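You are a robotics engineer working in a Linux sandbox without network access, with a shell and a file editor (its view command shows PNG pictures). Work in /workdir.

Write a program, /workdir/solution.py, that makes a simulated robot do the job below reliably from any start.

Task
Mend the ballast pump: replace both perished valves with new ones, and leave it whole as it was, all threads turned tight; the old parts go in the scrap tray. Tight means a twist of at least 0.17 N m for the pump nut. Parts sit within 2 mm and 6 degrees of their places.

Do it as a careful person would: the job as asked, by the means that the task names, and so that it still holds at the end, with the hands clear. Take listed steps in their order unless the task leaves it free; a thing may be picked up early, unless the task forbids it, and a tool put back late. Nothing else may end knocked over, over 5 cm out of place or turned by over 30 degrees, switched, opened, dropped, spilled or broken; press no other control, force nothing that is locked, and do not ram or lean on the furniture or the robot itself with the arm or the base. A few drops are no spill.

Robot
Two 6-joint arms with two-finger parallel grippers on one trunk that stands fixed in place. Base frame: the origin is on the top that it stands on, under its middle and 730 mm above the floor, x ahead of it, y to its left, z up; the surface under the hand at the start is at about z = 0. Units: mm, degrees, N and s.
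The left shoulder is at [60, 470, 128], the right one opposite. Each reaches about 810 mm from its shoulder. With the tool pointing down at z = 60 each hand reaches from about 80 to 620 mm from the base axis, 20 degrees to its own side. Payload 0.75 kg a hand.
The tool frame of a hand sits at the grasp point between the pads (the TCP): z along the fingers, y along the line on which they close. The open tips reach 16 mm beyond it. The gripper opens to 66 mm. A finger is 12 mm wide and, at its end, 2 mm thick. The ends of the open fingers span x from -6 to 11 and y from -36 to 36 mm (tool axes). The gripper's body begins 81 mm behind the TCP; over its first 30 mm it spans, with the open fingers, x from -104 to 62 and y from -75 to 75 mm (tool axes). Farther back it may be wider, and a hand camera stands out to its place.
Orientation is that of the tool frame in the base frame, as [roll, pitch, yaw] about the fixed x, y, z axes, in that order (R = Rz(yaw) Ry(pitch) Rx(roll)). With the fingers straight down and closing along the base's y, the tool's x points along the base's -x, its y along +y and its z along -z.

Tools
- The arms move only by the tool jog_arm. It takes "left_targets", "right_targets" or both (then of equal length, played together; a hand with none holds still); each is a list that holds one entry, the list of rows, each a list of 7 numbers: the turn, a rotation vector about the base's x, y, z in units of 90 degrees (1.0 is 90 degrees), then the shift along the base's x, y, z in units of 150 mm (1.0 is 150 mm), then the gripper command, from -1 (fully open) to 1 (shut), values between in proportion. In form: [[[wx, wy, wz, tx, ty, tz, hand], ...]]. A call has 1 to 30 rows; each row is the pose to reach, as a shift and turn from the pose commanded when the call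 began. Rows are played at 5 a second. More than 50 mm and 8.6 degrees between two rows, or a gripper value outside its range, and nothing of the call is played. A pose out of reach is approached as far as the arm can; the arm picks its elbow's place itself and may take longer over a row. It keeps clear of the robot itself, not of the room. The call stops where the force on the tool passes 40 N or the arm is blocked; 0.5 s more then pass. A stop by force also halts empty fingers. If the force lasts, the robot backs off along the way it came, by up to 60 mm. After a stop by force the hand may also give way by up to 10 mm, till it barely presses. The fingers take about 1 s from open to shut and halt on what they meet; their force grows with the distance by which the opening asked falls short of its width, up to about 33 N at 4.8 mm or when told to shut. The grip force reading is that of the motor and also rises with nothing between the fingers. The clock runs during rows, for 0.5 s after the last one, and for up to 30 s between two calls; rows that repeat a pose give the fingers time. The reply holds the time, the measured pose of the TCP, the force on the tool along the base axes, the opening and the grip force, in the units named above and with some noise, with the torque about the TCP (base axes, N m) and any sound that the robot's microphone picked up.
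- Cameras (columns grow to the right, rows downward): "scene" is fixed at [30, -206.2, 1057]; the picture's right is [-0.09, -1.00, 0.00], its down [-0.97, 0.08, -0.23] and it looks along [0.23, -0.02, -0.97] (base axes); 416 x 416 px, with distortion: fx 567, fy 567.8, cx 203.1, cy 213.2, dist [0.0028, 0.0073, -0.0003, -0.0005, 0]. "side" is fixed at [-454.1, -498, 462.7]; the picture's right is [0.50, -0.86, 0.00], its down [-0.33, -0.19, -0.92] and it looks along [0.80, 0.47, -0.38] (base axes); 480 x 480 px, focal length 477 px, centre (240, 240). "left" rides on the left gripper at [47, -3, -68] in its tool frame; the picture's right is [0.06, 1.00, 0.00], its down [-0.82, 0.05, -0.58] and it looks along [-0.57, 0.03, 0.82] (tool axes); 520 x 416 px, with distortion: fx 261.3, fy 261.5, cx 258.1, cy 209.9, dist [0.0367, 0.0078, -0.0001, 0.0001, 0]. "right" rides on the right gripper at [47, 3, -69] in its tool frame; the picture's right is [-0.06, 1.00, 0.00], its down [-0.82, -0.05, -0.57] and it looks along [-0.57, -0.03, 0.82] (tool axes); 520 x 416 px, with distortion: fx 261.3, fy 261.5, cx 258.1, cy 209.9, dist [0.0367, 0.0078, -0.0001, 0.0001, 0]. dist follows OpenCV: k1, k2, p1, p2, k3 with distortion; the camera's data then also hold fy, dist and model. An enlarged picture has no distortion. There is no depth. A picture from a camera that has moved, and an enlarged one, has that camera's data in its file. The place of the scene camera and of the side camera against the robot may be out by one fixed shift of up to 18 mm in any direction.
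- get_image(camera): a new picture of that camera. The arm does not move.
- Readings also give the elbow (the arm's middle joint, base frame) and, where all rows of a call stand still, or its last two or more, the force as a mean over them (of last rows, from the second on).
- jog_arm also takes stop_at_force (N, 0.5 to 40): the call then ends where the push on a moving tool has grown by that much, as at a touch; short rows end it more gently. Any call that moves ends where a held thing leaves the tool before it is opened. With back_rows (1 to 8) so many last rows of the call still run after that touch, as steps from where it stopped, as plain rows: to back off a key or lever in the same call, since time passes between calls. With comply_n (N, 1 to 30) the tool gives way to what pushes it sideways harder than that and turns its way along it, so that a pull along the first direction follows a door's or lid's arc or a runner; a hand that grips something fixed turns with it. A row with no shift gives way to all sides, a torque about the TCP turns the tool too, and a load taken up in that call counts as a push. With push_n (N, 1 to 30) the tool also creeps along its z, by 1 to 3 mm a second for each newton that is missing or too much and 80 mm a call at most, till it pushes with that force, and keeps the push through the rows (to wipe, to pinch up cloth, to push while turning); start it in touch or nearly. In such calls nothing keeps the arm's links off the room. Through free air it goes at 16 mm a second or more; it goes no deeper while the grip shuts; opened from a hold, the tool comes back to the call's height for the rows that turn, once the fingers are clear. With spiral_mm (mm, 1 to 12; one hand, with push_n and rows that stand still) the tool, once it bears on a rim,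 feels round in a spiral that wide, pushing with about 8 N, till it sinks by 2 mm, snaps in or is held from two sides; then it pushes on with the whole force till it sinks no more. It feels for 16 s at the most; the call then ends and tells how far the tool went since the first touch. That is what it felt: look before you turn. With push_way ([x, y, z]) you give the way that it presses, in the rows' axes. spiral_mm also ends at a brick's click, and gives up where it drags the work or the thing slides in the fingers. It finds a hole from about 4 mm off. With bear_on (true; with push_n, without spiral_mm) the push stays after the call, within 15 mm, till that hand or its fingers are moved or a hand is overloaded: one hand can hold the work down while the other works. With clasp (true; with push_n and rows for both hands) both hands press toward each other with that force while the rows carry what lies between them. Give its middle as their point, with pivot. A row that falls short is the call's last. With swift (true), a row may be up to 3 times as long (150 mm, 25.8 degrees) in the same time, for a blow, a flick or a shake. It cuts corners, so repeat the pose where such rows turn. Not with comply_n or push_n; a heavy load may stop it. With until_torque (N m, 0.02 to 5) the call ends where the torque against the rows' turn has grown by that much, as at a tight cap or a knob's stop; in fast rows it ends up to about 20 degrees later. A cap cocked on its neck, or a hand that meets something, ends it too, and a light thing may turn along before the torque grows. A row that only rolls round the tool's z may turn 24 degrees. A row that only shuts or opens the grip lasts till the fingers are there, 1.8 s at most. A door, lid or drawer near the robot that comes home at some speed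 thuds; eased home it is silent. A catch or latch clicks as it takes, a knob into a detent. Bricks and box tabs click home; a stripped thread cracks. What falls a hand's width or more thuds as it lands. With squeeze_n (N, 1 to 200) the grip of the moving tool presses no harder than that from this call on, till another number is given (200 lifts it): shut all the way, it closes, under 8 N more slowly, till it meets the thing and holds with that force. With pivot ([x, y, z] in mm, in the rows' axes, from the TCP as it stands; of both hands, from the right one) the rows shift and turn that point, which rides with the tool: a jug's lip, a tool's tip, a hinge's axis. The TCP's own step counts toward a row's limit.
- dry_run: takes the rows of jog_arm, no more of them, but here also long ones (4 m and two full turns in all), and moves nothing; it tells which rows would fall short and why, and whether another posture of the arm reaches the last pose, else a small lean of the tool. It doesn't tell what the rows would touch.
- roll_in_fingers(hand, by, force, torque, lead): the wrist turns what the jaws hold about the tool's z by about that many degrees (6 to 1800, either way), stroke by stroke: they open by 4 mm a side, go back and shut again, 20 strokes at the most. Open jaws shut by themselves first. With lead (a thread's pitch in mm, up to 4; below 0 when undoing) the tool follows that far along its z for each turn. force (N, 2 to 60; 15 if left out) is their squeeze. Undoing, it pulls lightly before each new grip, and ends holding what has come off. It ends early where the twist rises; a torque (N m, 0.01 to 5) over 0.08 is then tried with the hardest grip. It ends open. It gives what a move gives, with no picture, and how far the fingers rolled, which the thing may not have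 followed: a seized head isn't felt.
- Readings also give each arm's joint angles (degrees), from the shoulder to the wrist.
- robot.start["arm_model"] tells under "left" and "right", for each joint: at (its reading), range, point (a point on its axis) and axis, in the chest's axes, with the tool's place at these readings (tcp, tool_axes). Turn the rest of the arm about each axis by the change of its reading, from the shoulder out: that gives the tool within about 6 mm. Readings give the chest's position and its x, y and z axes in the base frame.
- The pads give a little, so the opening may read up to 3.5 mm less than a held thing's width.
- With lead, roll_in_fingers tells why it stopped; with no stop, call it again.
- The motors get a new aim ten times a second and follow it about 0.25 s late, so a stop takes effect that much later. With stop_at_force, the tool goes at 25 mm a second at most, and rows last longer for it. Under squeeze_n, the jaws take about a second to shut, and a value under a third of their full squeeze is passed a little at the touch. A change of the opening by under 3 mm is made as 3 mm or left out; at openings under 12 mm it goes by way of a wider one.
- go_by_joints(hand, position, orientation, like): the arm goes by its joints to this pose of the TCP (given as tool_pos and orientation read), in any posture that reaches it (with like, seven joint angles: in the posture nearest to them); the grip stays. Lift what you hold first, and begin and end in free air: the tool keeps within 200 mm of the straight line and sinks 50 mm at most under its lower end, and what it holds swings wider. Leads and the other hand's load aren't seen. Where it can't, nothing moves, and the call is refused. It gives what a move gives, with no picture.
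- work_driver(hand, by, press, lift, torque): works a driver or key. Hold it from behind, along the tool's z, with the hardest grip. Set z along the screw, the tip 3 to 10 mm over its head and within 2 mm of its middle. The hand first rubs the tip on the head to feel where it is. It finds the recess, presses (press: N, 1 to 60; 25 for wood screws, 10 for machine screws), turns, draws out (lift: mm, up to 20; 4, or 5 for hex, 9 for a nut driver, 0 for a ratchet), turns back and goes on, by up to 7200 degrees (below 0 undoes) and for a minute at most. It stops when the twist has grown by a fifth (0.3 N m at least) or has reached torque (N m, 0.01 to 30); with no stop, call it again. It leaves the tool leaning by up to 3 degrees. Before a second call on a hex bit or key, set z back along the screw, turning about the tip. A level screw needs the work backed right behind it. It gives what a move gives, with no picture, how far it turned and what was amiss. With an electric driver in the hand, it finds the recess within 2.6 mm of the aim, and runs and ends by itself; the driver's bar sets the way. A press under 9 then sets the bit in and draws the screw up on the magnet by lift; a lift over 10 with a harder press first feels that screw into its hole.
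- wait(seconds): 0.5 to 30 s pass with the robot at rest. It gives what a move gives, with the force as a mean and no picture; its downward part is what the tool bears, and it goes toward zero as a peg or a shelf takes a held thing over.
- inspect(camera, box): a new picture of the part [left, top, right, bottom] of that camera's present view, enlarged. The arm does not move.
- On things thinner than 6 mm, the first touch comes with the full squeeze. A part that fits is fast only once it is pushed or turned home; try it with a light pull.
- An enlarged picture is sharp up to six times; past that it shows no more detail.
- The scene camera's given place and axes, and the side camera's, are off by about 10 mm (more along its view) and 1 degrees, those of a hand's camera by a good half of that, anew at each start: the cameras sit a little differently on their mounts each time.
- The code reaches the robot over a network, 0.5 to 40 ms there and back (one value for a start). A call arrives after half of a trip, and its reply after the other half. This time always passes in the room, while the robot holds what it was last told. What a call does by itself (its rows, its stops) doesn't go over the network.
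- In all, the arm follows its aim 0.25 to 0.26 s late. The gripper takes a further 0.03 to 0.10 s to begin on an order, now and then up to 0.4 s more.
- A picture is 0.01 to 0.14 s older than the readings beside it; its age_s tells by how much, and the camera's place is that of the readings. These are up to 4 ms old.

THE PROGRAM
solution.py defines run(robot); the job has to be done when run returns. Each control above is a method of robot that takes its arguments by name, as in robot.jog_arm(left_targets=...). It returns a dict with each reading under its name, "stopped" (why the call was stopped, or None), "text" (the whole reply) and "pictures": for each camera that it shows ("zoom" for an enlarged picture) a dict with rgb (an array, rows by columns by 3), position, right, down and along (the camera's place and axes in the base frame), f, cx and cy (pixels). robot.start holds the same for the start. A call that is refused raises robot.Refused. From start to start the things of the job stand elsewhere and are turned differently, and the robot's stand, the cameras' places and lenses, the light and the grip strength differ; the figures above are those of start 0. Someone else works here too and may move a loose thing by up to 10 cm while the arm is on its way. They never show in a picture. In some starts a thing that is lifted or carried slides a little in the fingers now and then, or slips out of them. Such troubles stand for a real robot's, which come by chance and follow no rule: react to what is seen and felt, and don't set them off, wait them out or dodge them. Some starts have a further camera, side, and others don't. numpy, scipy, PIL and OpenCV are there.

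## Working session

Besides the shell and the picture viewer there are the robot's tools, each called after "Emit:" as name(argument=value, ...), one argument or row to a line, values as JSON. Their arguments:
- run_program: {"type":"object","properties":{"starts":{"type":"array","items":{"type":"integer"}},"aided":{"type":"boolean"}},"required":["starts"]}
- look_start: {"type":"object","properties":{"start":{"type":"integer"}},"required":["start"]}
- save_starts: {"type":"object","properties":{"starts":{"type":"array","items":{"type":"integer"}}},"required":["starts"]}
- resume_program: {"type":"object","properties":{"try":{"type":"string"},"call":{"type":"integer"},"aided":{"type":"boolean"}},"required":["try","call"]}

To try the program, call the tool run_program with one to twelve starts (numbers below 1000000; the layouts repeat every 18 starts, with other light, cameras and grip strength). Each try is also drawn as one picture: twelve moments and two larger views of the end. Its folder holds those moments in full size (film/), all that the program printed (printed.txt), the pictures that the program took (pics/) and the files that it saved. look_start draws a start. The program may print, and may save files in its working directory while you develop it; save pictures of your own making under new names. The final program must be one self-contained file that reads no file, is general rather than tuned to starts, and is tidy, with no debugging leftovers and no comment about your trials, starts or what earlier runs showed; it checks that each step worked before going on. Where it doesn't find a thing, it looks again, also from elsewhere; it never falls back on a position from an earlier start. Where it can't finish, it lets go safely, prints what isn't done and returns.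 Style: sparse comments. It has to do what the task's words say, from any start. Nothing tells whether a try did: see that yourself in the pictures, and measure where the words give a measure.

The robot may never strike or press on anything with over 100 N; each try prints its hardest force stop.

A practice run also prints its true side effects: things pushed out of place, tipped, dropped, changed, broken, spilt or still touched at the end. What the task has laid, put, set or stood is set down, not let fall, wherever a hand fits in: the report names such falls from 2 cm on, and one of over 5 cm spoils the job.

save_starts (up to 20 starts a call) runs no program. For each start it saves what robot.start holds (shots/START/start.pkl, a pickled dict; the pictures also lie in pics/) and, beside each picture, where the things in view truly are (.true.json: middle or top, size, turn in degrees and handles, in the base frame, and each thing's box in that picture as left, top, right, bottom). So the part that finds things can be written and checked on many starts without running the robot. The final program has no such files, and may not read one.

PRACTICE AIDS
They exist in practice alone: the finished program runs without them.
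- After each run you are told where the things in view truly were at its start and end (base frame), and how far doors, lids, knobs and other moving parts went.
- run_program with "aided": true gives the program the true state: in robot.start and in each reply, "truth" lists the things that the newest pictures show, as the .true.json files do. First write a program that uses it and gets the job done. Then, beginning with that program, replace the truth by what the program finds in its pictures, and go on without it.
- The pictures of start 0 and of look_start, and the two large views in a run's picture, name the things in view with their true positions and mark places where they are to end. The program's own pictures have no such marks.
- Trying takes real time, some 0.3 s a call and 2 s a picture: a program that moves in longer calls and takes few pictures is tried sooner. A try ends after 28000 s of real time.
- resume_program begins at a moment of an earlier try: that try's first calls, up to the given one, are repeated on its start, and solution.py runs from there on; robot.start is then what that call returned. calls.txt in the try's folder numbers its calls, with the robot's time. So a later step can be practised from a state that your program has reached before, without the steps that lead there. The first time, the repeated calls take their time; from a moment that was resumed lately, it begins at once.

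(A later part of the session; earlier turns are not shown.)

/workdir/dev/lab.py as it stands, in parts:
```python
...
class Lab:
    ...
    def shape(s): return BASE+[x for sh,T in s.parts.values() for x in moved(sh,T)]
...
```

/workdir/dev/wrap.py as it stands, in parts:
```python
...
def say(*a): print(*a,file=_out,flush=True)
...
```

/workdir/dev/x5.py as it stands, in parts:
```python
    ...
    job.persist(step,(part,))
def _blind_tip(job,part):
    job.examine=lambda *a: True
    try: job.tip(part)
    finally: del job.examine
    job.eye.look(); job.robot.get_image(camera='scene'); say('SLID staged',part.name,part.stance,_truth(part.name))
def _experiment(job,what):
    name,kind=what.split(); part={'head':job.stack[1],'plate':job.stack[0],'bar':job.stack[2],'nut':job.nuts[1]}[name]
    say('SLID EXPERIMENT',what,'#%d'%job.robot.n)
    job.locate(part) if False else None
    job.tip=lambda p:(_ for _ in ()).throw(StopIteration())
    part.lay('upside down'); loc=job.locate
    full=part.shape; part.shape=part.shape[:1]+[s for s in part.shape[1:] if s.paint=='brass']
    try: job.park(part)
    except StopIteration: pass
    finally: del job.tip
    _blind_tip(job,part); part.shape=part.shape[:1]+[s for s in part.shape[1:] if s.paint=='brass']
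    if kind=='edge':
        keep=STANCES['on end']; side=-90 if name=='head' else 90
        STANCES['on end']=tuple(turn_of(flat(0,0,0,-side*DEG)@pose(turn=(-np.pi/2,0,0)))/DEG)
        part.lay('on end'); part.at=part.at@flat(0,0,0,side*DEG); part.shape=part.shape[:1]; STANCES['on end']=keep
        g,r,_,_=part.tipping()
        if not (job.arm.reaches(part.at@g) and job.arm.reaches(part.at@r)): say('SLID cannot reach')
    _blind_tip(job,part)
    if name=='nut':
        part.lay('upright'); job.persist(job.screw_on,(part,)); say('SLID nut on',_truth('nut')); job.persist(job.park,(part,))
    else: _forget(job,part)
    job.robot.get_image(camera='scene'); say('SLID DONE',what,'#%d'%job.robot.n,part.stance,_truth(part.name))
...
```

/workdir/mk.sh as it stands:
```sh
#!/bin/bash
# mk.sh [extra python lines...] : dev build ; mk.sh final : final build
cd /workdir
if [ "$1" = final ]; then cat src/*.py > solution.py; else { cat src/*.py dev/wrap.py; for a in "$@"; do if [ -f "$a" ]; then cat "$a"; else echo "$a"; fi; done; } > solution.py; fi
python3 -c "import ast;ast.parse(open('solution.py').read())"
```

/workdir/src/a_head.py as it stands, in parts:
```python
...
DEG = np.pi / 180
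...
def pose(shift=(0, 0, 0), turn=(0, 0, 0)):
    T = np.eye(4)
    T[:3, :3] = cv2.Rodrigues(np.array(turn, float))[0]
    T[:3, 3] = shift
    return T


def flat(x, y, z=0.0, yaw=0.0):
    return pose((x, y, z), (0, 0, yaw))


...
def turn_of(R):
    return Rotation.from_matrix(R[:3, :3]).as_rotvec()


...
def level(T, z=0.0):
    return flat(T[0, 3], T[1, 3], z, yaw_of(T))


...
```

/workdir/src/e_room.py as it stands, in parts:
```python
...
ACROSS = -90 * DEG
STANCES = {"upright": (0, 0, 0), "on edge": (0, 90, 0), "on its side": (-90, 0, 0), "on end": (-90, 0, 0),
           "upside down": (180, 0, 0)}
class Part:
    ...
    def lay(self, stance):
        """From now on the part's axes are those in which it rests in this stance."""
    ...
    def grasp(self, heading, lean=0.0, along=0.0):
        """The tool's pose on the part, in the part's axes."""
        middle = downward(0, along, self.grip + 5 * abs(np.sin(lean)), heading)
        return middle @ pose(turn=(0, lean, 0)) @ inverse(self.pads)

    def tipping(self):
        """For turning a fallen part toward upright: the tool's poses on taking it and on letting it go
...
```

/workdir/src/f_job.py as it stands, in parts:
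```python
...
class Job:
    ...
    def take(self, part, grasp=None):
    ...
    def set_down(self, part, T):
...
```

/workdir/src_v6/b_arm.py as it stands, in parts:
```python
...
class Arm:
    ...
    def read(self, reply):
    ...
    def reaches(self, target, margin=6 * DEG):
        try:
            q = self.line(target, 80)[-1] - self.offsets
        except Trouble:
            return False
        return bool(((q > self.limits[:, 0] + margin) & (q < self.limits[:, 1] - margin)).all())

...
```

```bash
cd /workdir && cat src/e_room.py; sed -n 1,330p src/f_job.py
```

```text
class Eye:
    """The hand camera; its pictures are placed by the arm's joint angles."""

    def __init__(self, robot, arm):
        self.robot, self.arm = robot, arm
        self.mount = inverse(arm.pose) @ Picture(robot.start["pictures"][arm.side]).camera
        self.mat = np.zeros(3)

    def look(self, box=None):
        side = self.arm.side
        if box is None:
            picture = Picture(self.robot.get_image(camera=side)["pictures"][side])
        else:
            picture = Picture(self.robot.inspect(camera=side, box=box)["pictures"]["zoom"])
        picture.q, picture.width = self.arm.q, self.arm.width
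        return self.register(picture)

    def enlarge(self, picture, point, width):
        """A new, enlarged picture of so many columns of the present one round a point."""
        half = picture.size * width / picture.size[0] / 2
        middle = np.clip(picture.pixels(point), half, picture.size - half)
        return self.look(np.r_[middle - half, middle + half].astype(int).tolist())

    def register(self, picture):
        picture.camera = self.arm.chain(picture.q + self.arm.offsets)[0] @ self.mount
        picture.wedges, picture.mat = finger_wedges(self.mount, picture.width), self.mat
        return picture

    def calibrate(self, views, guess):
        """Find the joints' offsets, and the pose of a thing on the bench, from views of that thing.

        A view holds the joint angles and the thing's pose in the camera's axes."""
        def misses(x):
            rows = [x[:6] / (np.array([1, 0.5, 0.5, 2, 2, 3]) * DEG)]
            for q, seen in views:
                found = self.arm.chain(q + x[:6])[0] @ self.mount @ seen
                noise = spread(0.6, 0.15) * max(1, np.linalg.norm(seen[:3, 3]) / 280) ** 2
                rows.append(six(inverse(found) @ flat(x[6], x[7], 0, x[8])) / noise)
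            return np.concatenate(rows)

        x = np.r_[self.arm.offsets, guess[:2, 3], yaw_of(guess)]
        for turn in range(8):
            miss, slope = linearised(misses, x)
            weight = 1 / np.sqrt(1 + (miss / 3) ** 2 * (turn > 1))
            x = x - np.linalg.lstsq(slope * weight[:, None], miss * weight, rcond=None)[0]
        self.arm.offsets = x[:6]
        return flat(x[6], x[7], 0, x[8])


# ---------------------------------------------------------------- the bench

class Bench:
    """A map of the bare mat. Elsewhere stands something unknown, the taller the wider it is."""

    CELL = 4.0

    def __init__(self):
        axes = np.arange(-140, 560, self.CELL), np.arange(-520, 200, self.CELL)
        self.cells = lattice(*axes, [0]).reshape(*map(len, axes), 3)
        self.bare = np.zeros(self.cells.shape[:2], bool)
        self.edge = np.zeros(self.bare.shape)

    def note(self, picture, known, clear_only=False):
        """Enter what the picture shows beside the known solids."""
        rays, pixels = unit(self.cells - picture.eye), picture.pixels(self.cells)
        seen = picture.clear(pixels, 8) & (rays[..., 2] < -0.6)
        seen[seen] = cast(grown(known, 5), picture.eye, rays[seen]) < 0
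        mat = resemblance(picture.tints(pixels), "mat") > 0.12
        self.bare = self.bare | seen & mat if clear_only else np.where(seen, mat, self.bare)
        self.bare |= np.min([distance(known, self.cells + (0, 0, z)) for z in (5, 70)], 0) < 12
        wide = cv2.erode(self.bare.astype(np.uint8), np.ones((5, 5)))
        labels = cv2.connectedComponents(wide, connectivity=4)[1]
        main = labels == np.bincount(labels[labels > 0], minlength=2).argmax()
        bare = self.bare & (cv2.dilate(main.astype(np.uint8), np.ones((7, 7))) > 0)
        taken = cv2.morphologyEx((~bare).astype(np.uint8), cv2.MORPH_OPEN, np.ones((3, 3)))
        outside, inside = (cv2.distanceTransform(mask, cv2.DIST_L2, 5) for mask in (1 - taken, taken))
        self.edge = np.clip(outside - inside, -100, 100) * self.CELL

    def sample(self, field, points):
        index = np.rint((points[..., :2] - self.cells[0, 0, :2]) / self.CELL).astype(int)
        return field[np.clip(index[..., 0], 0, len(field) - 1), np.clip(index[..., 1], 0, field.shape[1] - 1)]

    def clearance(self, points, known):
        edge = self.sample(self.edge, points)
        unknown = np.maximum(edge, 0.35 * (points[..., 2] - 20 + 2.7 * edge))
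        return np.minimum(unknown, distance(known, points))

    def relief(self, known):
        """The height of what may stand on or near each cell."""
        top = 23 + 2.7 * np.maximum(6 - self.edge, 0)
        for solid in known:
            if top_of(solid) > 23:
                near = solid.distance(self.cells + (0, 0, solid.at[2, 3])) < 10
                top[near] = np.maximum(top[near], top_of(solid))
        return top

    def room_for(self, points, yaws, places, known):
        """The least clearance of the points when turned by each yaw and moved to each place."""
        least, levels = np.inf, np.floor(points[:, 2] / 4) * 4
        for z in np.unique(levels):
            field = self.clearance(self.cells + (0, 0, z), known)
            turned = np.array([carry(flat(0, 0, 0, yaw), points[levels == z]) for yaw in yaws])
            least = np.minimum(least, self.sample(field, turned[:, None] + places[:, None]).min(-1))
        return least


# ---------------------------------------------------------------- the parts

ACROSS = -90 * DEG
STANCES = {"upright": (0, 0, 0), "on edge": (0, 90, 0), "on its side": (-90, 0, 0), "on end": (-90, 0, 0),
           "upside down": (180, 0, 0)}


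class Part:
    """A loose thing. It is on the "bench", the "pump", the "tray" or in the "hand"; at is its pose there.

    seat is its pose on the pump, grip the height of the pads over its base and entry the height
    of its base where it meets stud or socket. fallen are the other stances that can be told by sight."""

    def __init__(self, name, form, seat=None, grip=0.0, fallen=(), entry=STUD_TOP, pad=3.3):
        self.name, self.form, self.seat, self.upright_grip, self.entry = name, form, seat, grip, entry
        self.pads = pose((pad, 0, 11))
        self.stances = ["upright", *fallen]
        self.on, self.at = "pump", seat
        self.frame = self.gripped = None
        self.lay("upright")

    def lay(self, stance):
        """From now on the part's axes are those in which it rests in this stance."""
        self.stance, self.upright, self.spot = stance, stance == "upright", None
        turn = pose(turn=np.array(STANCES[stance]) * DEG)
        box = corners(moved(self.form[:1], turn))
        self.size = np.ptp(box, axis=0)
        self.shape, self.grip = self.form, self.upright_grip
        if not self.upright:
            self.shape = moved(self.form, shifted(turn, *(self.size * (0, 0, 0.5) - box.mean(0))))
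            self.grip = max(self.size[2] - 10, self.size[2] / 2 + 1)
        self.round = self.form[0].round and stance != "on its side"
        self.width = self.size[0] - 0.8
        self.opening = self.width + (12 if self.round else 16)

    @property
    def depth(self):
        return self.entry - self.seat[2, 3]

    def grasp(self, heading, lean=0.0, along=0.0):
        """The tool's pose on the part, in the part's axes."""
        middle = downward(0, along, self.grip + 5 * abs(np.sin(lean)), heading)
        return middle @ pose(turn=(0, lean, 0)) @ inverse(self.pads)

    def tipping(self):
        """For turning a fallen part toward upright: the tool's poses on taking it and on letting it go
        past its tipping point, and the pose and stance in which the part then comes to rest."""
        if self.stance == "on edge":
            grasp = self.grasp(ACROSS)
            release = nudged(grasp @ self.pads, np.r_[0, 0, 0, 0, -40 * DEG, 0]) @ inverse(self.pads)
            return grasp, release, flat(-0.9 * self.grip, 0), "upright"
        grasp = self.grasp(ACROSS, (50 if self.stance == "on end" else 34) * DEG)
        turn, halfway = (78, "on its side") if self.form[0].round else (90, "on end")
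        motion = pose((0, 0, self.size[1] / 2), (turn * DEG, 0, 0)) @ pose((0, 0, -self.size[2] / 2))
        return grasp, motion @ grasp, np.eye(4), halfway if self.stance == "upside down" else "upright"

    def footprint(self, z=6.0):
        box = corners(self.shape)
        return lattice(*[np.linspace(low, high, int((high - low) / 10) + 2)
                         for low, high in zip(box.min(0)[:2], box.max(0)[:2])], [z])


# ---------------------------------------------------------------- the job

TRAVEL = 155.0
SLANT = -120 * DEG
HEADINGS = 180 * DEG, 270 * DEG
STROKE = 160 * DEG
LEAD, THREAD = 0.89, 7.0
SNUG, TIGHT, WRIST_FRICTION = 0.15, 0.17, 0.05
ATTEMPTS = 8
PECKS = [(0, 0), (0, 0), *[(r * np.sin(k * np.pi / 3), r * np.cos(k * np.pi / 3)) for r in (0.9, 1.8) for k in range(6)]]
LEANS = [pose(turn=np.array(turn) * DEG) for turn in ((0, 0, 0), (18, 0, 0), (-18, 0, 0), (0, 25, 0), (0, -25, 0))]

# How far a thing may be from where it is thought to be, along and about its axes
ON_BENCH = spread((8, 8, 0.7), (0.3, 0.3, 10))
ASKEW = spread((8, 8, 6), (10, 10, 10))
SEEN = spread(1.5, (1.5, 1.5, 3))
ON_PUMP = spread((3, 3, 1.5), (0.25, 0.25, 1))
ON_STUDS = spread((1.5, 1.5, 4), (3, 3, 1.5))
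SLID = spread((4, 0.3, 4), (0.3, 6, 0.3))
SLID_ROUND = spread((1, 0.3, 4), (0.3, 1.5, 0.3))
GRIPPED = spread((0.7, 0.2, 0.7), (0.2, 0.4, 0.2))


class Job:
    def __init__(self, robot):
        self.robot, self.arm = robot, Arm(robot, "right")
        self.eye, self.bench = Eye(robot, self.arm), Bench()
        self.pump, self.attempt = np.eye(4), 0
        self.nuts = [Part("nut", NUT, flat(0, y, 90), 8, ["on its side"], pad=0) for y in STUDS]
        self.stack = [Part("valve plate", PLATE, flat(0, 0, 45), 8, ["on edge", "upside down"]),
                      Part("pump head", HEAD, flat(0, 0, 59), 10, ["on edge", "upside down"]),
                      Part("clamp bar", BAR, flat(0, 0, 81), 7, ["on edge"])]
        self.old, self.new = (
            [Part(name, valve(paint), flat(0, y, 38), 13.5, ["on its side"], BODY_TOP) for y in SOCKETS]
            for name, paint in (("perished valve", "brown"), ("new valve", "orange")))
        self.tray = Part("scrap tray", TRAY)
        self.parts = [*self.old, *self.stack, *self.nuts, *self.new, self.tray]
        for part in (*self.new, self.tray):
            part.on = None

    def steps(self):
        yield "find the pump, the new valves and the tray", self.survey, ()
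        for part in (*self.nuts, *self.stack[::-1]):
            yield f"take off the {part.name}", self.park, (part,)
        for part in self.old:
            yield f"scrap a {part.name}", self.scrap, (part,)
        for part in self.new:
            yield f"fit a {part.name}", self.fit_valve, (part,)
        for part, step in zip(self.stack, (self.cover_valves, self.put_back, self.put_back)):
            yield f"put back the {part.name}", step, (part,)
        for part in self.nuts:
            yield "screw on a nut", self.screw_on, (part,)
        for part in self.nuts:
            yield "tighten a nut", self.tighten, (part,)

    def persist(self, step, parts):
        """Do a step; after a mishap, find out how things stand and take it up from there."""
        troubles = []
        while len(troubles) < ATTEMPTS and sum(isinstance(trouble, Lost) for trouble in troubles) < 2:
            self.attempt = len(troubles)
            try:
                if troubles:
                    self.recover(parts, regrip=len(troubles) % 2 == 0)
                return step(*parts)
            except (Trouble, self.robot.Refused) as trouble:
                print("Mishap:", trouble)
                troubles.append(trouble)
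        raise Lost(troubles[-1]) if isinstance(troubles[-1], Lost) else Trouble(troubles[-1])

    # What is where

    def where(self, part):
        frames = {"bench": np.eye(4), "pump": self.pump, "tray": self.tray.at, "hand": self.arm.pose}
        return frames[part.on] @ part.at

    def all_on(self, place):
        return [part for part in self.parts if part.on == place]

    def assembly(self):
        return PUMP + [solid for part in self.all_on("pump") for solid in moved(part.shape, part.at)]

    def placed(self, parts):
        return [solid for part in parts if part.on for solid in moved(part.shape, self.where(part))]

    def solids(self, *but):
        return ROBOT + moved(PUMP, self.pump) + self.placed(part for part in self.parts if part not in but)

    # Moving about

    def go(self, *targets, **options):
        stopped = self.arm.move(*targets, **options)
        if stopped:
            raise Trouble(f"the arm was stopped: {stopped}")

    def rise(self, height=TRAVEL):
        here = self.arm.pose
        if here[2, 3] < height - 3:
            self.go(self.arm.attainable(shifted(here, z=height - here[2, 3])), step=12, hold=1)

    def clear_heights(self, poses, least):
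        """For each tool pose, the height from least up at which the hand and its load clear everything."""
        load = self.all_on("hand")
        points = np.vstack([hull(self.arm.width), *[carry(part.at, part.footprint(0)) for part in load]])
        points = np.array([carry(T, points) - (0, 0, T[2, 3]) for T in poses])
        tops = self.bench.sample(self.bench.relief(self.solids(*load)), points)
        return np.clip((tops + 14 - points[..., 2]).max(1), least, 240)

    def travel(self, target):
        """Go to target over the top of things; a load is carried slowly and low."""
        arm = self.arm
        least, step = (0, 15) if self.all_on("hand") else (TRAVEL, 30)
        end = arm.attainable(shifted(target, z=max(least - target[2, 3], 0)))
        way = [arm.pose, *(arm.chain(q)[0] for q in arm.line(end, step))]
        heights = self.clear_heights(way, least)
        heights[-1] = max(heights[-1], target[2, 3])
        heights = maximum_filter1d(heights, 3)
        self.rise(heights[0])
        way = [shifted(T, z=height - T[2, 3]) for T, height in zip(way[1:], heights[1:])]
        self.go(*map(arm.attainable, way), step=1.2 * step)
        if np.linalg.norm(gap(way[-1], target)[:3]) > 3:
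            self.go(arm.attainable(target), step=15)

    def hover(self, target):
        if np.linalg.norm(gap(self.arm.pose, target)[:3]) > 15:
            self.travel(target)
        self.arm.settle(target, 1.5)

    def lower(self, target, heights, push=11.0):
        """Go down through these heights over target till something bears; the height reached."""
        for height in heights:
            if self.arm.move(shifted(target, z=height), step=4, free=False) or self.arm.force[2] > push:
                break
        return self.arm.pose[2, 3] - target[2, 3]

    # The first look round

    def survey(self):
        arm, eye = self.arm, self.eye
        if not self.attempt and self.robot.start["left_tool_pos"][1] < 330:
            Arm(self.robot, "left").move(downward(300, 450, 300, np.pi))
        scene = Picture(self.robot.get_image(camera="scene")["pictures"]["scene"])
        scene.mat = mat_tint([scene])
        pictures = list(self.overview(HEADINGS[self.attempt % 2]))
        eye.mat = mat_tint(pictures)
        eye.mount = fit_mount(pictures, arm.width, eye.mount)
        views = [self.find_pump([scene, *map(eye.register, pictures)])]
        for x, y, z, heading in ((0, 0, 215, 150), (0, 0, 215, 200), (0, 20, 190, 270), (0, 0, 190, 315)):
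            self.pump = eye.calibrate(views, self.pump)
            target = self.pump @ downward(x, y, z, heading * DEG)
            if arm.reaches(target):
                self.go(target)
                pictures.append(eye.look())
                views += self.pump_views(pictures[-1:], spread(10, 3), 12)
        if len(views) < 3:
            raise Trouble("the pump is not seen clearly")
        self.pump = eye.calibrate(views, self.pump)
        views += self.pump_views(map(eye.register, pictures[:-3]), spread(3, 1), 8)
        self.pump = eye.calibrate(views, self.pump)
        pictures = list(map(eye.register, pictures))
        missing = [part for part in (self.tray, *self.new) if not self.spot_in(part, pictures)]
        for picture in pictures:
            self.bench.note(picture, self.solids(), clear_only=True)
        for part in missing:
            self.hunt(part)

    def overview(self, heading):
        self.rise(250)
        for x, y in ((370, -290), (260, -290), (140, -290), (20, -210), (140, -70), (260, -70), (370, -70)):
            target = downward(x, y, 250, heading)
            if self.arm.reaches(target):
                self.go(target)
                yield self.eye.look()

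    def find_pump(self, pictures):
        """Look from above at each likely place till the pump fits there."""
        shape, turns = self.assembly(), [flat(0, 0, 0, yaw * DEG) for yaw in range(0, 360, 8)]
        for picture in pictures:
            for _, rough in best_first(sightings(picture, shape, turns))[:2]:
                x, y = rough[:2, 3]
                if not self.arm.reaches(downward(x - 10, y, 280, np.pi)):
                    continue
                self.go(downward(x - 10, y, 280, np.pi))
                close = self.eye.look()
                guesses = best_first(likeness(close, shape, shifted(turn, x, y), reach=70) for turn in turns)[:10]
                fits = [Fit(close, shape, likeness(close, shape, T, reach=14)[1], spread(20, 5), reach=14)
                        for _, T in guesses]
                self.pump = max(fits, key=lambda fit: fit.share * fit.count).pose
                for view in self.pump_views([close], spread(20, 5), 8, 0.68):
                    return view
        raise Trouble("the pump is not found")

    def pump_views(self, pictures, slack, reach, share=0.6):
        fits = [(picture, Fit(picture, self.assembly(), self.pump, slack, reach=reach)) for picture in pictures]
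        return [(picture.q, inverse(picture.camera) @ fit.pose) for picture, fit in fits
                if fit.share > share and fit.count > 80]

    # Keeping track

    def see_pump(self):
        """Correct the pump's place for the arm's present posture."""
        picture = self.eye.look()
        loose = self.placed(part for part in self.parts if part.on != "pump")
        fit = Fit(picture, self.assembly(), level(self.pump), ON_PUMP, loose)
        if fit.share < 0.45 or fit.count < 30:
            raise Trouble("the pump does not look as it should")
        self.pump = fit.pose
        return picture

    def measure(self, part, picture, guess, slack=ON_BENCH, share=0.5):
        """The merit, 0 if the part is not seen there, and the pose of its best fit near guess."""
        others = self.solids(part)
        fit = Fit(picture, part.shape, guess, slack, others)
        alike = likeness(picture, part.shape, fit.pose, others)[0]
        return (fit.share > share and fit.count >= 10 and alike > 0.1) * alike * fit.share * fit.count, fit.pose

    def sighted(self, part, picture):
        yaws = [0] if part.round else sorted(range(-180, 180, 10), key=abs)
        before = yaw_of(self.where(part)) if part.on else 0.0
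        rests = [flat(0, 0, 0, before + yaw * DEG) for yaw in yaws]
        return [found for found in sightings(picture, part.shape, rests, self.solids(part)) if found[0] > 0.1]

    def was_bare(self, T):
        return self.bench.sample(self.bench.edge, T[:3, 3]) > -6

    def spot_in(self, part, pictures, merit=0.0):
        """Look for the part on the bench in these pictures; a find has to beat merit."""
        found = [(score, level(T), picture) for picture in pictures for score, T in self.sighted(part, picture)
                 if T[2, 3] < 10]
        fits = [self.measure(part, picture, T, share=0.5 if self.was_bare(T) else 0.75)
                for _, T, picture in best_first(found)[:6]]
        T = best_first([(merit, None), *fits])[0][1]
        if T is not None:
            part.on, part.at = "bench", level(T)
        return T is not None

    def locate(self, part):
        """Measure a part on the bench from here; whether it still lay about where it was."""
        picture, before = self.eye.look(), part.at
        if lies_flat(before):
            merit, T = self.measure(part, picture, level(before), share=0.35 if part.round else 0.5)
            T = level(T, T[2, 3])
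        else:
            merit, T = self.measure(part, picture, before, 2 * SEEN)
        if merit:
            part.at = T
        if not (merit and part.round or self.spot_in(part, [picture], 1.25 * merit) or merit):
            self.look_again(part)
            return False
        self.bench.note(picture, self.solids(), clear_only=True)
        turn = wrap(yaw_of(part.at) - yaw_of(before))
        if part.round:
            part.at, turn = part.at @ flat(0, 0, 0, -turn), 0.0
        return apart(before, part.at) < 15 and abs(turn) < 20 * DEG

    def look_again(self, part):
        """Find a part that has been moved: from higher up at first, then all over the bench."""
        above = downward(*part.at[:2, 3], 240, yaw_of(self.arm.pose))
        for back in (40, 130, -50):
            self.travel(self.arm.attainable(above @ pose((back, 0, 0))))
            if self.spot_in(part, [self.eye.look()]):
                return
        self.hunt(part)

    def refresh(self, part):
        if part.on != "pump":
            return self.locate(part)
        self.see_pump()
        return True

    def holds(self, part):
        return self.arm.loaded and -4 < self.arm.width - part.width < 3

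    def check_hold(self, part):
        """Measure how the part sits between the pads; a small change is likelier than a slide."""
        if not self.arm.loaded:
            raise Trouble(f"the {part.name} is not in the hand")
        picture, others, pads = self.eye.look(), self.solids(part), self.arm.pose @ part.pads
        held = inverse(part.pads) @ part.gripped
        shape = moved(part.shape[:1] if part.form is BAR else part.shape, held)  # studs show through the bar's holes
        fit = Fit(picture, shape, pads, SLID_ROUND if part.round else SLID, others, 14)
        if fit.share < 0.4 or fit.count < 6:
            return part.round and likeness(picture, shape, pads, others)[0] > 0.25
        slid = (abs(six(inverse(pads) @ fit.pose)) > spread(2.5, 2)).any()
        if not slid:
            fit = Fit(picture, shape, pads, GRIPPED, others, 8)
        part.at = inverse(self.arm.pose) @ fit.pose @ held
        if slid:
            part.gripped = part.at
        return True

    # Taking

    def best_grasp(self, part):
        """The grasp with the most room for the hand; an upright one in the middle if it will do."""
        T, others, options = self.where(part), self.solids(part), []
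        if part.on == "pump":
            return part.grasp(ACROSS if self.arm.reaches(T @ part.grasp(ACROSS)) else -ACROSS)
        headings = np.arange(0, 360, 15) * DEG if part.round else (ACROSS, -ACROSS)
        alongs = [0] if part.round else part.size[1] * np.array([0, -0.2, 0.2, -0.38, 0.38])
        for heading, lean, along in lattice(headings, np.arange(-36, 37, 12) * DEG, alongs):
            tool = T @ part.grasp(heading, lean, along)
            lift = max(0.0, -carry(tool, hull(part.opening + 2))[:, 2].min())
            tool = shifted(tool, z=lift)
            points = carry(tool, hull(part.opening + 2))
            room = self.bench.clearance(points, others).min()
            awkward = abs(wrap(yaw_of(tool) - SLANT if part.round else heading - ACROSS))
            cost = 1.5 * awkward + 20 * abs(lean) + 10 * tilt_of(tool) + abs(along) / 4 + lift
            if room > -6 and lift < 6 and distance(moved(part.shape, T), points).min() > 2:
                options.append((min(room, 12, 3 * room) - cost, tool))
        for margin in (12 * DEG, 5 * DEG):
            for _, tool in best_first(options):
                if self.arm.reaches(shifted(tool, z=30), margin):
                    return inverse(T) @ tool
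        raise Trouble(f"the hand finds no room at the {part.name}")

    def reach_for(self, part, wanted=None):
        """Bring the open fingers round the part; the grasp chosen."""
        for _ in range(5 if wanted is None else 1):
            grasp = self.best_grasp(part) if wanted is None else wanted
            self.arm.opening = part.opening
            self.travel(shifted(self.where(part) @ grasp, z=75))
            if self.refresh(part):
                self.arm.settle(shifted(self.where(part) @ grasp, z=30), 1.0)
                if self.refresh(part):
                    self.descend(self.where(part) @ grasp)
                    return grasp
        raise Trouble(f"the {part.name} does not stay in its place")
```

```bash
cd /workdir && sed -n 331,770p src/f_job.py
```

```text
    def descend(self, tool):
        arm = self.arm
        arm.settle(shifted(tool, z=18), 1.0)
        self.lower(tool, (12, 6, 0.5))
        if arm.force[2] < 11:
            arm.settle(tool, 0.7)
        if arm.pose[2, 3] > tool[2, 3] + (3.5 if arm.force[2] > 6 else 5):
            raise Trouble("the fingers met something")

    def close_on(self, part):
        self.arm.grip(0)
        if not self.holds(part):
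            raise Trouble(f"the fingers missed the {part.name}")

    def take(self, part, grasp=None):
        arm = self.arm
        if part.on == "hand":
            return
        if part in self.nuts and part.on == "pump":
            grasp = self.unscrew(part)
        else:
            grasp = self.reach_for(part, grasp)
            self.close_on(part)
        T, clear = self.where(part), 10.0
        if part.on == "pump":
            part.frame, clear = self.pump, clear + part.entry - part.at[2, 3]
        part.on, part.at = "hand", inverse(grasp)
        part.at[::2, 3] = (inverse(arm.pose) @ T)[::2, 3]
        part.gripped = part.at
        for height in np.arange(10, clear + 10, 10):
            self.go(shifted(T @ inverse(part.at), z=min(height, clear + 2)), step=4, free=False)
            if arm.force[2] < -16:
                arm.grip(part.opening)
            if not arm.loaded:
                raise Trouble(f"the {part.name} does not come along")

    # Putting down

    def plan_spot(self, part, places, known, tools, area):
        """The place nearest the pump that has room for the area and for the hand in each of these poses."""
        yaws = np.arange(-180, 180, 30) * DEG
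        if part.on == "hand":
            tools = [self.turned(part, np.eye(4)), *tools]
        points = np.vstack([area, *[carry(tool, hull(part.opening + 2)) for tool in tools]])
        room = self.bench.room_for(points + (0, 0, places[0, 2]), yaws, places * (1, 1, 0), known)
        cost = np.linalg.norm(places - self.pump[:3, 3], axis=1) / 25 + abs(wrap(yaws + 30 * DEG))[:, None]
        score = np.where(room > 3, np.minimum(room, 20) - cost, -np.inf)
        for k in np.argsort(-score, None)[:400]:
            turn, place = np.unravel_index(k, score.shape)
            T = flat(*places[place], yaws[turn])
            if score[turn, place] > -np.inf and all(self.arm.reaches(shifted(T @ tool, z=45), 15 * DEG) for tool in tools):
                return T
        raise Trouble(f"there is no room for the {part.name}")

    def plan_parking(self, parts):
        """Share out the bare mat, the big parts first, and keep the new valves within reach."""
        known = self.solids(*[part for part in parts if part.on != "pump"])
        known += [rod("mat", *part.at[:2, 3], 24, (0, 24)) for part in self.new if part.on == "bench" and part not in parts]
        places = lattice(np.arange(-36, 430, 12), np.arange(-400, 30, 12), [0])
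        for part in sorted(parts, key=lambda part: -len(part.footprint()) - 1000 * (not part.upright)):
            tools, area, fallen = [part.grasp(ACROSS)], part.footprint(), copy(part)
            while not fallen.upright:
                grasp, release, rest, stance = fallen.tipping()
                fallen.lay(stance)
                tools += [grasp, release]
                area = np.vstack([area, *(carry(rest @ flat(x, 0), fallen.footprint()) for x in (-14, 14))])
            part.spot = self.plan_spot(part, places, known, tools, area)
            reach = part.opening / 2 + 6
            known += moved([*part.shape, block("mat", (-reach, reach), (-8, 8), (0, 20))], part.spot)

    def choose_spot(self, part):
        """Settle on a place for the part that is seen to be bare."""
        waiting = [other for other in (*self.nuts, *self.stack) if other.on == "pump" and other is not part]
        for _ in range(5):
            if part.spot is None:
                self.plan_parking([part, *waiting] if self.old[0].on == "pump" else [part])
            self.travel(shifted(part.spot @ part.grasp(ACROSS), z=150))
            self.bench.note(self.eye.look(), self.solids())
            if self.bench.clearance(carry(part.spot, part.footprint()), self.solids(part)).min() > 2:
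                return
            part.spot = None
        raise Trouble(f"there is no room for the {part.name}")

    def turned(self, part, T, heading=ACROSS):
        """The tool's pose with the held part at T, turned about the vertical to suit the hand."""
        grasp = inverse(part.at)
        turn = heading - yaw_of(grasp)
        return T @ flat(0, 0, 0, turn if part.round else (turn - wrap(turn, np.pi)) * part.upright) @ grasp

    def set_down(self, part, T):
        self.travel(shifted(self.turned(part, T), z=35))
        doubt = 4 if self.check_hold(part) else 12
        tool = self.turned(part, T)
        self.arm.settle(shifted(tool, z=28), 1.5)
        if self.lower(tool, (20, 12, 6, 2, 0, -2, -4, -6, -8), push=8) > doubt:
            raise Trouble(f"the {part.name} does not come down")
        self.let_go(part, "bench", level(self.where(part), T[2, 3]))

    def let_go(self, part, on, at):
        self.arm.grip(part.opening)
        part.on, part.at = on, at
        self.go(self.arm.pose @ pose((0, 0, -30)), step=6)

    def park(self, part):
        """Bring the part to a bare place on the mat, and stand it up there if it has fallen over."""
        self.choose_spot(part)
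        spot, stance = part.spot, part.stance
        self.take(part)
        if part.stance != stance:
            raise Trouble(f"the {part.name} has fallen over")
        part.spot = None
        self.set_down(part, spot)
        if part.round and not part.upright:
            part.at = flat(*part.at[:3, 3], yaw_of(spot))
        self.locate(part)
        while not part.upright:
            self.tip(part)

    def scrap(self, part):
        tray = self.tray
        if part.on == "tray":
            return
        self.take(part)
        for _ in range(4):
            places = carry(level(tray.at, 4), lattice((-20, 20), (-8, 0, 8), [0]))
            T = self.plan_spot(part, places, self.solids(part, tray) + moved(TRAY[1:], tray.at), [], part.footprint())
            self.travel(shifted(self.turned(part, T), z=70))
            before = tray.at
            if self.locate(tray):
                self.set_down(part, level(tray.at @ inverse(before) @ T, 4))
                part.on, part.at = "tray", inverse(tray.at) @ part.at
                if not self.measure(part, self.eye.look(), self.where(part))[0]:
                    raise Trouble(f"the {part.name} is not seen in the tray")
                return
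        raise Trouble("the tray does not stay in its place")

    # The pump

    def mount(self, part, home=0.0):
        """Thread the part over its studs or into its socket, down to home mm over its seat."""
        arm, depth = self.arm, part.depth
        if not part.upright or part.on == "bench" and not lies_flat(part.at):
            self.park(part)
        self.take(part)
        if tilt_of(part.at) > 15 * DEG or abs((inverse(part.at) @ part.pads)[1, 3]) > 12:
            self.park(part)
            self.take(part)
        self.pump = (self.old[self.new.index(part)] if part in self.new else part).frame

        def tool(x=0.0, y=0.0):
            seat = self.pump @ shifted(part.seat, x, y)
            if part.round:
                return self.turned(part, seat, SLANT if part in self.nuts else ACROSS)
            return seat @ inverse(part.at)

        heights = [depth, *np.arange(depth - 3, home + 2, -5), *(home + np.array([1, -1, -3, -5, -7]))]
        self.travel(shifted(tool(), z=depth + 22))
        for x, y in PECKS:
            arm.settle(shifted(tool(x, y), z=depth + 12), 1.5)
            if not self.check_hold(part):
                raise Trouble(f"the {part.name} is not seen in the hand")
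            arm.settle(shifted(tool(x, y), z=depth + 4), 0.4, 8)
            reached = self.lower(tool(x, y), heights)
            if reached < home + min(4, 0.6 * (depth - home)):
                break
        else:
            raise Trouble(f"the {part.name} does not go on")
        if part in self.nuts and reached < home - 3.5:
            part.lay("upside down")
            raise Trouble("the nut slides over the thread: it is upside down")
        self.let_go(part, "pump", shifted(part.seat, z=home))
        if not self.seated(part, self.see_pump()):
            raise Trouble(f"the {part.name} does not sit right")

    def seated(self, part, picture):
        """Whether the part is seen in its place; it can't lie deeper, so a fit that says so is given leeway."""
        slack = ON_STUDS * (1, 1, 0.2 if part in self.new else 1, 1, 1, 1)
        merit, T = self.measure(part, picture, self.where(part), slack, 0.4 if part.round else 0.5)
        off = gap(self.where(part), T)
        leeway = np.clip(-off[2], 0, 4)
        return merit > 0 and (abs(off) < spread(np.array([2.5, 2.5, 3]) + leeway, 8 if part.round else 3)).all()

    def put_back(self, part):
        if part.on != "pump" or part.at[2, 3] > part.seat[2, 3]:
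            self.mount(part)

    def cover_valves(self, plate):
        """Put back the valve plate; if it may have fallen on the valves, check them first."""
        if self.attempt and plate.on != "hand":
            if plate.on == "pump" or not lies_flat(plate.at):
                self.park(plate)
            for part in self.new:
                self.persist(self.fit_valve, (part,))
        self.put_back(plate)

    def fit_valve(self, part):
        """Seat the valve and turn it till its bill lies along the pump."""
        arm = self.arm
        self.put_back(part)
        for _ in range(8):
            turn = self.bill_turn(part)
            if abs(turn) < 3 * DEG:
                return
            turn = np.clip(turn, -40 * DEG, 40 * DEG)
            self.descend(self.where(part) @ downward(0, 0, part.grip + 11, ACROSS + turn / 2))
            self.close_on(part)
            arm.roll(arm.q[5] + turn, 8 * DEG)
            self.let_go(part, "pump", part.seat)
        raise Trouble("a valve does not turn into line")

    def bill_turn(self, part):
        self.arm.opening = part.opening
        self.hover(shifted(self.where(part) @ part.grasp(ACROSS), z=30))
        picture = self.see_pump()
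        if not self.seated(part, picture):
            raise Trouble("a new valve is not seen in its socket")
        close = self.eye.enlarge(picture, carry(self.where(part), [0, 0, 16]), 110)
        fit = Fit(close, part.shape, self.where(part), spread((2, 2, 0.5), (0.5, 0.5, 0.01)), self.solids(part), 20)
        return ridge_turn(close, fit.pose)

    # The nuts

    def nut_grasp(self, nut):
        """The grasp for the wrist's present turn, with the fingertips well over the clamp bar."""
        lift = max(3.5 - (nut.at - nut.seat)[2, 3], 0)
        return shifted(nut.grasp(yaw_of(inverse(self.where(nut)) @ self.arm.pose)), z=lift)

    def reach_nut(self, nut, start):
        self.arm.opening = nut.opening
        self.hover(shifted(self.where(nut) @ nut.grasp(SLANT), z=28))
        self.see_pump()
        self.arm.roll(start)
        self.descend(self.where(nut) @ self.nut_grasp(nut))

    def regrip(self, nut, start):
        """Take a new grip of the nut with the wrist at start."""
        arm = self.arm
        if arm.opening == 0:
            arm.grip(nut.opening)
            arm.settle(shifted(self.where(nut) @ self.nut_grasp(nut), z=4), 1.2, 2)
            if arm.roll(start, until_torque=0.3):
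                raise Trouble("the open fingers met something")
        arm.settle(self.where(nut) @ self.nut_grasp(nut), 0.7, 3)
        self.close_on(nut)

    def stroke(self, nut, start):
        """Turn the nut from one end of the wrist's range to the other."""
        self.regrip(nut, start)
        if self.arm.roll(-start) or not self.holds(nut):
            raise Trouble("the nut does not turn")
        nut.at = shifted(nut.at, z=LEAD * np.sign(start))

    def unscrew(self, nut):
        self.reach_nut(nut, STROKE)
        for stroke in range(20):
            self.stroke(nut, STROKE)
            if nut.at[2, 3] > nut.seat[2, 3] + THREAD + 0.5 and stroke > 1:
                break
        nut.at = shifted(nut.seat, z=THREAD)
        return self.nut_grasp(nut)

    def wind(self, nut, twist):
        """Screw the nut down step by step till the wrist reads this twist or the fingers slip; the twist reached."""
        arm = self.arm
        for _ in range(10):
            self.regrip(nut, -STROKE)
            twists, gripped = [0.0] * 3, arm.pose
            while arm.aim[5] < STROKE:
                step = 2 if max(twists[-2:]) > 2.2 * WRIST_FRICTION else 9
                arm.jog([arm.aim + np.r_[np.zeros(5), step * DEG]] * 3)
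                twists.append(arm.twist)
                means = np.convolve(twists, np.ones(3) / 3, "valid")
                if means[-1] >= twist or (means > SNUG).sum() > 40 or apart(arm.pose, gripped) > 4 or not self.holds(nut):
                    self.let_go(nut, "pump", nut.seat)
                    return means.max()
            nut.at = shifted(nut.at, z=max(-LEAD, (nut.seat - nut.at)[2, 3]))
        nut.lay("upside down")
        raise Trouble("the nut does not take the thread")

    def screw_on(self, nut):
        fresh = nut.on != "pump"
        if fresh:
            self.mount(nut, THREAD)
        self.reach_nut(nut, -STROKE)
        while fresh and (nut.at - nut.seat)[2, 3] > LEAD + 1.2:
            self.stroke(nut, -STROKE)
        if self.wind(nut, SNUG) < SNUG:
            raise Trouble("the fingers slip on the nut")

    def tighten(self, nut):
        """Turn the nut till the wrist reads a safe margin over the twist asked for."""
        if nut.on != "pump":
            self.screw_on(nut)
        self.reach_nut(nut, -STROKE)
        if self.wind(nut, TIGHT * 1.6 + WRIST_FRICTION) < TIGHT * 1.25 + WRIST_FRICTION:
            raise Trouble("the nut is not tight")
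        if not self.seated(nut, self.see_pump()):
            raise Trouble("the nut is tight but not down")

    # Mishaps

    def recover(self, parts, regrip):
        """Draw back, and find out where the part in work now is."""
        for part in parts:
            if part.on == "hand" and self.arm.loaded:
                self.rise(self.clear_heights([self.arm.pose], 0)[0])
                if not regrip:
                    return
                self.park(part)
            if part.on == "hand":
                part.on, part.at = "bench", level(self.where(part))
            self.arm.grip(part.opening)
            self.rise()
            if not self.examine(part, self.where(part)):
                self.hunt(part)

    def hunt(self, part):
        """Search the whole bench for a part that may lie anywhere and any way up."""
        tried, stance = [], part.stance
        for heading in HEADINGS:
            found = [] if part.seat is None else [(0.5, self.pump @ part.seat)]
            for picture in self.overview(heading):
                for way in part.stances:
                    part.lay(way)
                    found += [(score + 0.3 * self.was_bare(T), T) for score, T in self.sighted(part, picture)]
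                part.lay(stance)
            for _ in range(4):
                found = [(score, T) for score, T in best_first(found) if all(apart(T, old) > 30 for old in tried)]
                tried += [T for _, T in found[:1]]
                if found and self.examine(part, tried[-1]):
                    return
        raise Lost(f"the {part.name} is not found")

    def look_round(self, part, place):
        """Pictures of a place from several sides, enlarged for a small part."""
        arm, pictures = self.arm, []
        if not self.all_on("hand"):
            arm.opening = OPEN
        for heading in np.array([165, 240, 315, 30, 90]) * DEG:
            target = downward(*place[:2, 3], 0, heading) @ pose((45, 0, 0))
            try:
                target = arm.attainable(shifted(target, z=self.clear_heights([target], TRAVEL)[0]))
            except Trouble:
                continue
            self.travel(target)
            picture = self.eye.look()
            pictures.append(self.eye.enlarge(picture, carry(place, [0, 0, 10]), 210) if part.form[0].round else picture)
            if len(pictures) == 4:
                break
        return pictures

    def guesses(self, part, pictures, place):
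        """Poses worth trying near a place, each with its slack and the odds that it is given."""
        if part.seat is not None and apart(place, self.pump @ part.seat) < 60:
            for height in np.arange(0, part.depth + 1, 7) if part.upright else ():
                yield self.pump @ shifted(part.seat, z=height), ON_STUDS, 1.2
            for side in (-1, 1) if part.form is BAR else ():
                yield self.pump @ shifted(part.seat, side * (part.size[0] / 2 + 4)), ON_BENCH, 1.15
        found = [(score, T) for picture in pictures for score, T in self.sighted(part, picture) if apart(T, place) < 70]
        for _, T in best_first(found)[:2]:
            yield T, ON_BENCH, 1.15
            if not (part.upright or part.round):
                yield T @ flat(0, 0, 0, np.pi), ON_BENCH, 1.1
            if self.bench.clearance(carry(T, part.footprint()), self.solids(part)).min() < 10:
                middle = pose(part.shape[0].at[:3, 3])
                for lean in LEANS:
                    yield shifted(T @ middle @ lean @ inverse(middle), z=8), ASKEW, 1.0

    def examine(self, part, place):
        """Find how the part lies near a place, from several pictures; whether it is there."""
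        pictures, before, results = self.look_round(part, place), part.stance, []
        for stance in part.stances if before in part.stances else [before, *part.stances[part.round:]]:
            part.lay(stance)
            for guess, slack, odds in self.guesses(part, pictures, place):
                _, T = best_first(self.measure(part, picture, guess, slack) for picture in pictures)[0]
                fits = [self.measure(part, picture, T, np.minimum(slack, SEEN), 0.55) for picture in pictures]
                steps = [gap(T, found) for merit, found in fits if merit]
                if len(steps) >= 2:
                    T = nudged(T, np.median(steps, 0))
                    sunk = max(0.0, -corners(moved(part.shape[:1], T))[:, 2].min())
                    odds *= T[2, 2] / (1 + (sunk / 5) ** 2)
                    results.append((odds * sum(merit for merit, _ in fits), stance, T))
        part.lay(best_first(results)[0][1] if results else before)
        if results:
            self.enter(part, best_first(results)[0][2])
        return bool(results)

    def enter(self, part, T):
        """Note that the part was found at T."""
        part.on, part.at = "bench", level(T) if lies_flat(T) else T
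        if part in self.old and T[2, 3] < 15 and (abs(inverse(self.tray.at) @ T)[:2, 3] < (48, 36)).all():
            part.on, part.at = "tray", inverse(self.tray.at) @ T
        elif part.seat is not None and part.upright:
            off = six(inverse(self.pump @ part.seat) @ T)
            if np.hypot(*off[:2]) < 4.5 and -6 < off[2] < part.depth + 3 and (part.round or abs(off[5]) < 5 * DEG):
                raised = off[2] > (2.5 if part.round or tilt_of(T) > 5 * DEG else 10)
                part.on, part.at = "pump", shifted(part.seat, z=off[2] * raised)

    def tip(self, part):
        """Turn a fallen part a quarter turn toward upright."""
        grasp, release, rest, stance = part.tipping()
        self.take(part, grasp)
        T, height = level(self.where(part)), max(grasp[2, 3], release[2, 3]) + 20
        self.go(*(shifted(T @ tool, z=height - tool[2, 3]) for tool in (grasp, release)), step=6)
        self.arm.settle(shifted(T @ release, z=20), 1.5)
        self.lower(T @ release, (12, 8, 4, 1, -2, -4, -6, -8, -10), push=8)
        self.let_go(part, "bench", T @ rest)
        part.lay(stance)
        if not (self.examine(part, part.at) and part.stance == stance and apart(part.at, T @ rest) < 25):
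            raise Trouble(f"the {part.name} does not stand up")

    def withdraw(self):
        """Put down what the hand may still hold, and take the hand clear."""
        for part in self.all_on("hand"):
            try:
                self.park(part)
            except (Trouble, self.robot.Refused):
                here = self.arm.pose
                self.lower(shifted(here, z=-here[2, 3]), np.arange(here[2, 3], 12, -4), push=8)
        if self.arm.opening == 0:
            self.arm.grip(self.arm.width + 12)
        self.rise(260)


def run(robot):
    job = Job(robot)
    steps = list(job.steps())
    for k, (_, step, parts) in enumerate(steps):
        try:
            job.persist(step, parts)
        except Trouble as trouble:
            print(f"Stopped: {trouble}. Not done:", "; ".join(text for text, _, _ in steps[k:]))
            break
    try:
        job.withdraw()
    except (Trouble, robot.Refused) as trouble:
        print(f"The hand could not be taken clear: {trouble}")
```

```bash
cd /workdir && cat dev/kin.py && cat dev/stats.py && cat dev/lg.sh && ls runs | tail -14
```

```text
"""kinematic dry run of the staged experiments: perfect arm, blind"""
import sys,random; sys.path.insert(0,'/workdir/dev')
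from replay import *
g=globals(); setup(g); exec(open('/workdir/dev/x5.py').read())
def blind(job):
    arm=job.arm; low=[1e9,1e9]
    def jog(aims,**o):
        for a in aims:
            arm.q=a+arm.sag; P=carry(arm.pose,hull(arm.width)); load=job.all_on('hand')
            low[0]=min(low[0],P[:,2].min()); low[1]=min(low[1],distance(job.solids(*load,*cur),P).min())
        arm.aim=aims[-1]; arm.force=np.zeros(3); arm.width=arm.opening or cur[0].width
    arm.jog=jog; arm.friction=lambda q:np.zeros(6); arm.sag=np.zeros(6)
    job.locate=lambda p:True; job.check_hold=lambda p:True; job.eye.look=lambda *a:None; job.bench.note=lambda *a,**k:None
    def lower(t,h,push=0): arm.move(t); return 0.0
    job.lower=lower
    class R:
        n=0; truth=None; Refused=KeyError
        def get_image(s,**k): pass
    job.robot=R(); return low
for run in sys.argv[1:]:
  for what in ('head flip','plate flip','head edge','plate edge','bar edge'):
    job,R=job_at(g,run,6); name=what.split()[0]; cur=[{'head':job.stack[1],'plate':job.stack[0],'bar':job.stack[2]}[name]]
    for p in job.stack: p.stances=['upright','on edge','upside down'][:2 if p.form is BAR else 3]
    low=blind(job)
    def fg(job,part):
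        part.lay('on edge' if 'edge' in what else 'upside down'); job.examine=lambda *a:True; job.park(part)
    _forget=fg; t=time.process_time()
    try: _experiment(job,what); r='ok'
    except Trouble as e: r=str(e)
    print(run,what,r,fm(low),pf(cur[0].at),'cpu %.0f'%(time.process_time()-t),flush=True)
"""per-run summary: tries per mount, troubles, slides"""
import sys,re,glob
for run in sorted(sum([glob.glob(f'/workdir/runs/{a}*') for a in sys.argv[1:]],[])):
    L=open(run+'/log.txt').read().split('\n'); out=[]; step=None; inm=False; tries=0; last=None; ev=[]; bills=0; strokes=0; Fmax=0
    for l in L:
        s=l.strip()
        if s.startswith('==== STEP'): step=int(s.split()[2])
        if s.startswith('> mount'): inm=True; tries=0
        if inm and s.startswith('> lower'): tries+=1
        if inm and s.startswith('> take'): pass
        if s.startswith('= take'): tries=0
        if s.startswith('= mount') or s.startswith('TROUBLE in mount'): inm=False; out.append(f"{step}:{tries}")
        if s.startswith('TROUBLE'):
            m=s.split(' ',3)[3]
            if m!=last: ev.append(f'[{step}] {m}')
            last=m
        elif s.startswith('#'):
            last=None
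            f=re.search(r'F \[(.*?)\]',s); Fmax=max(Fmax,abs(float(f.group(1).split()[2])))
            if 'stopped' in s and 'torque' not in s.split('stopped')[1]: ev.append(f'[{step}] '+s.split()[0]+' '+s.split('stopped')[1][-45:])
        if s.startswith('!!'): ev.append(f'[{step}] '+s[:90])
        if s.startswith('= locate') and 'False' in s: ev.append(f'[{step}] moved {s[9:70]}')
        if s.startswith('= bill_turn'): bills+=1
        if s.startswith('SLID') or s.startswith('EXAM'): ev.append(f'[{step}] '+s)
        if s.startswith('TIGHT'): out.append(s[6:])
    print(run.split('/')[-1],L[-2][:80],'| tries',' '.join(out),'| bills',bills,'Fz',Fmax)
    for e in ev: print('     ',e)
#!/bin/bash
# lg.sh RUN FIRSTSTEP [LASTSTEP]
awk -v a=$2 -v b=${3:-$2} '/^==== STEP/{k=$3} k>=a&&k<=b' /workdir/runs/$1/log.txt | sed 's/^ *//' | cut -c1-${W:-170}
030_start13
030_start96
031_start126
031_start127
031_start128
031_start129
031_start130
031_start131
031_start132
031_start134
031_start136
031_start138
031_start140
031_start142
```

```bash
cd /workdir && python3 - <<'E'
s=open('dev/x5.py').read()
old=s[s.index("    if kind=='edge':"):s.index("    _blind_tip(job,part)\n    if name=='nut'")]
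new='''    if kind=='edge':
        keep=STANCES['on end']; side=-90 if name=='head' else 90; T=level(part.at)
        job.take(part,part.grasp(ACROSS)); job.set_down(part,T@flat(0,0,0,-side*DEG))
        STANCES['on end']=tuple(turn_of(flat(0,0,0,-side*DEG)@pose(turn=(-np.pi/2,0,0)))/DEG)
        part.lay('on end'); part.at=T; part.shape=part.shape[:1]; STANCES['on end']=keep
        g,r,_,_=part.tipping()
        if not (job.arm.reaches(part.at@g) and job.arm.reaches(part.at@r)): say('SLID cannot reach')
'''
open('dev/x5.py','w').write(s.replace(old,new))
E
ls -d runs/030*; timeout 550 python3 dev/kin.py 030_start109 030_start13 030_start96
```

```text
runs/030_start108
runs/030_start109
runs/030_start110
runs/030_start111
runs/030_start112
runs/030_start115
runs/030_start117
runs/030_start120
runs/030_start123
runs/030_start125
runs/030_start13
runs/030_start96
030_start109 head flip ok [3.5 22.0] [360.0 -376.0 0.0] t[0.0 0.0] y-180.0 cpu 17
030_start109 plate flip ok [-0.5 20.5] [360.0 -328.0 0.0] t[0.0 0.0] y-0.0 cpu 15
030_start109 head edge ok [6.7 22.0] [107.0 -162.4 0.0] t[0.0 0.0] y30.0 cpu 14
030_start109 plate edge ok [0.9 20.5] [323.0 -234.4 0.0] t[0.0 0.0] y30.0 cpu 11
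030_start109 bar edge ok [-0.0 16.5] [321.9 -400.0 0.0] t[0.0 0.0] y-180.0 cpu 16
030_start13 head flip ok [3.5 18.7] [348.0 -400.0 0.0] t[0.0 0.0] y150.0 cpu 19
030_start13 plate flip ok [-0.5 12.1] [108.1 -172.0 0.0] t[0.0 0.0] y-90.0 cpu 14
030_start13 head edge ok [5.8 22.0] [215.1 -13.6 0.0] t[0.0 0.0] y-30.0 cpu 16
030_start13 plate edge ok [2.0 12.1] [107.0 -145.6 0.0] t[0.0 0.0] y-30.1 cpu 13
030_start13 bar edge ok [0.4 16.6] [74.1 -256.0 0.0] t[0.0 0.0] y0.0 cpu 15
030_start96 head flip ok [3.5 18.4] [360.0 -364.0 0.0] t[0.0 0.0] y-0.0 cpu 17
030_start96 plate flip ok [-0.5 19.3] [360.0 -364.0 0.0] t[0.0 0.0] y-0.0 cpu 15
030_start96 head edge ok [6.0 18.4] [91.2 -220.0 0.0] t[0.0 0.0] y0.0 cpu 13
030_start96 plate edge ok [2.3 19.3] [91.2 -220.0 0.0] t[0.0 0.0] y0.0 cpu 12
030_start96 bar edge ok [-0.0 23.6] [348.0 -330.1 0.0] t[0.0 0.0] y-90.0 cpu 14
```

```bash
cd /workdir && rm -rf slots && mkdir slots && chmod 777 slots && ./mk.sh dev/x3.py dev/x5.py 'ODDS=lambda s,p: 0.5 if p in s.stack else 0.2'
```

```text
(no output)
```

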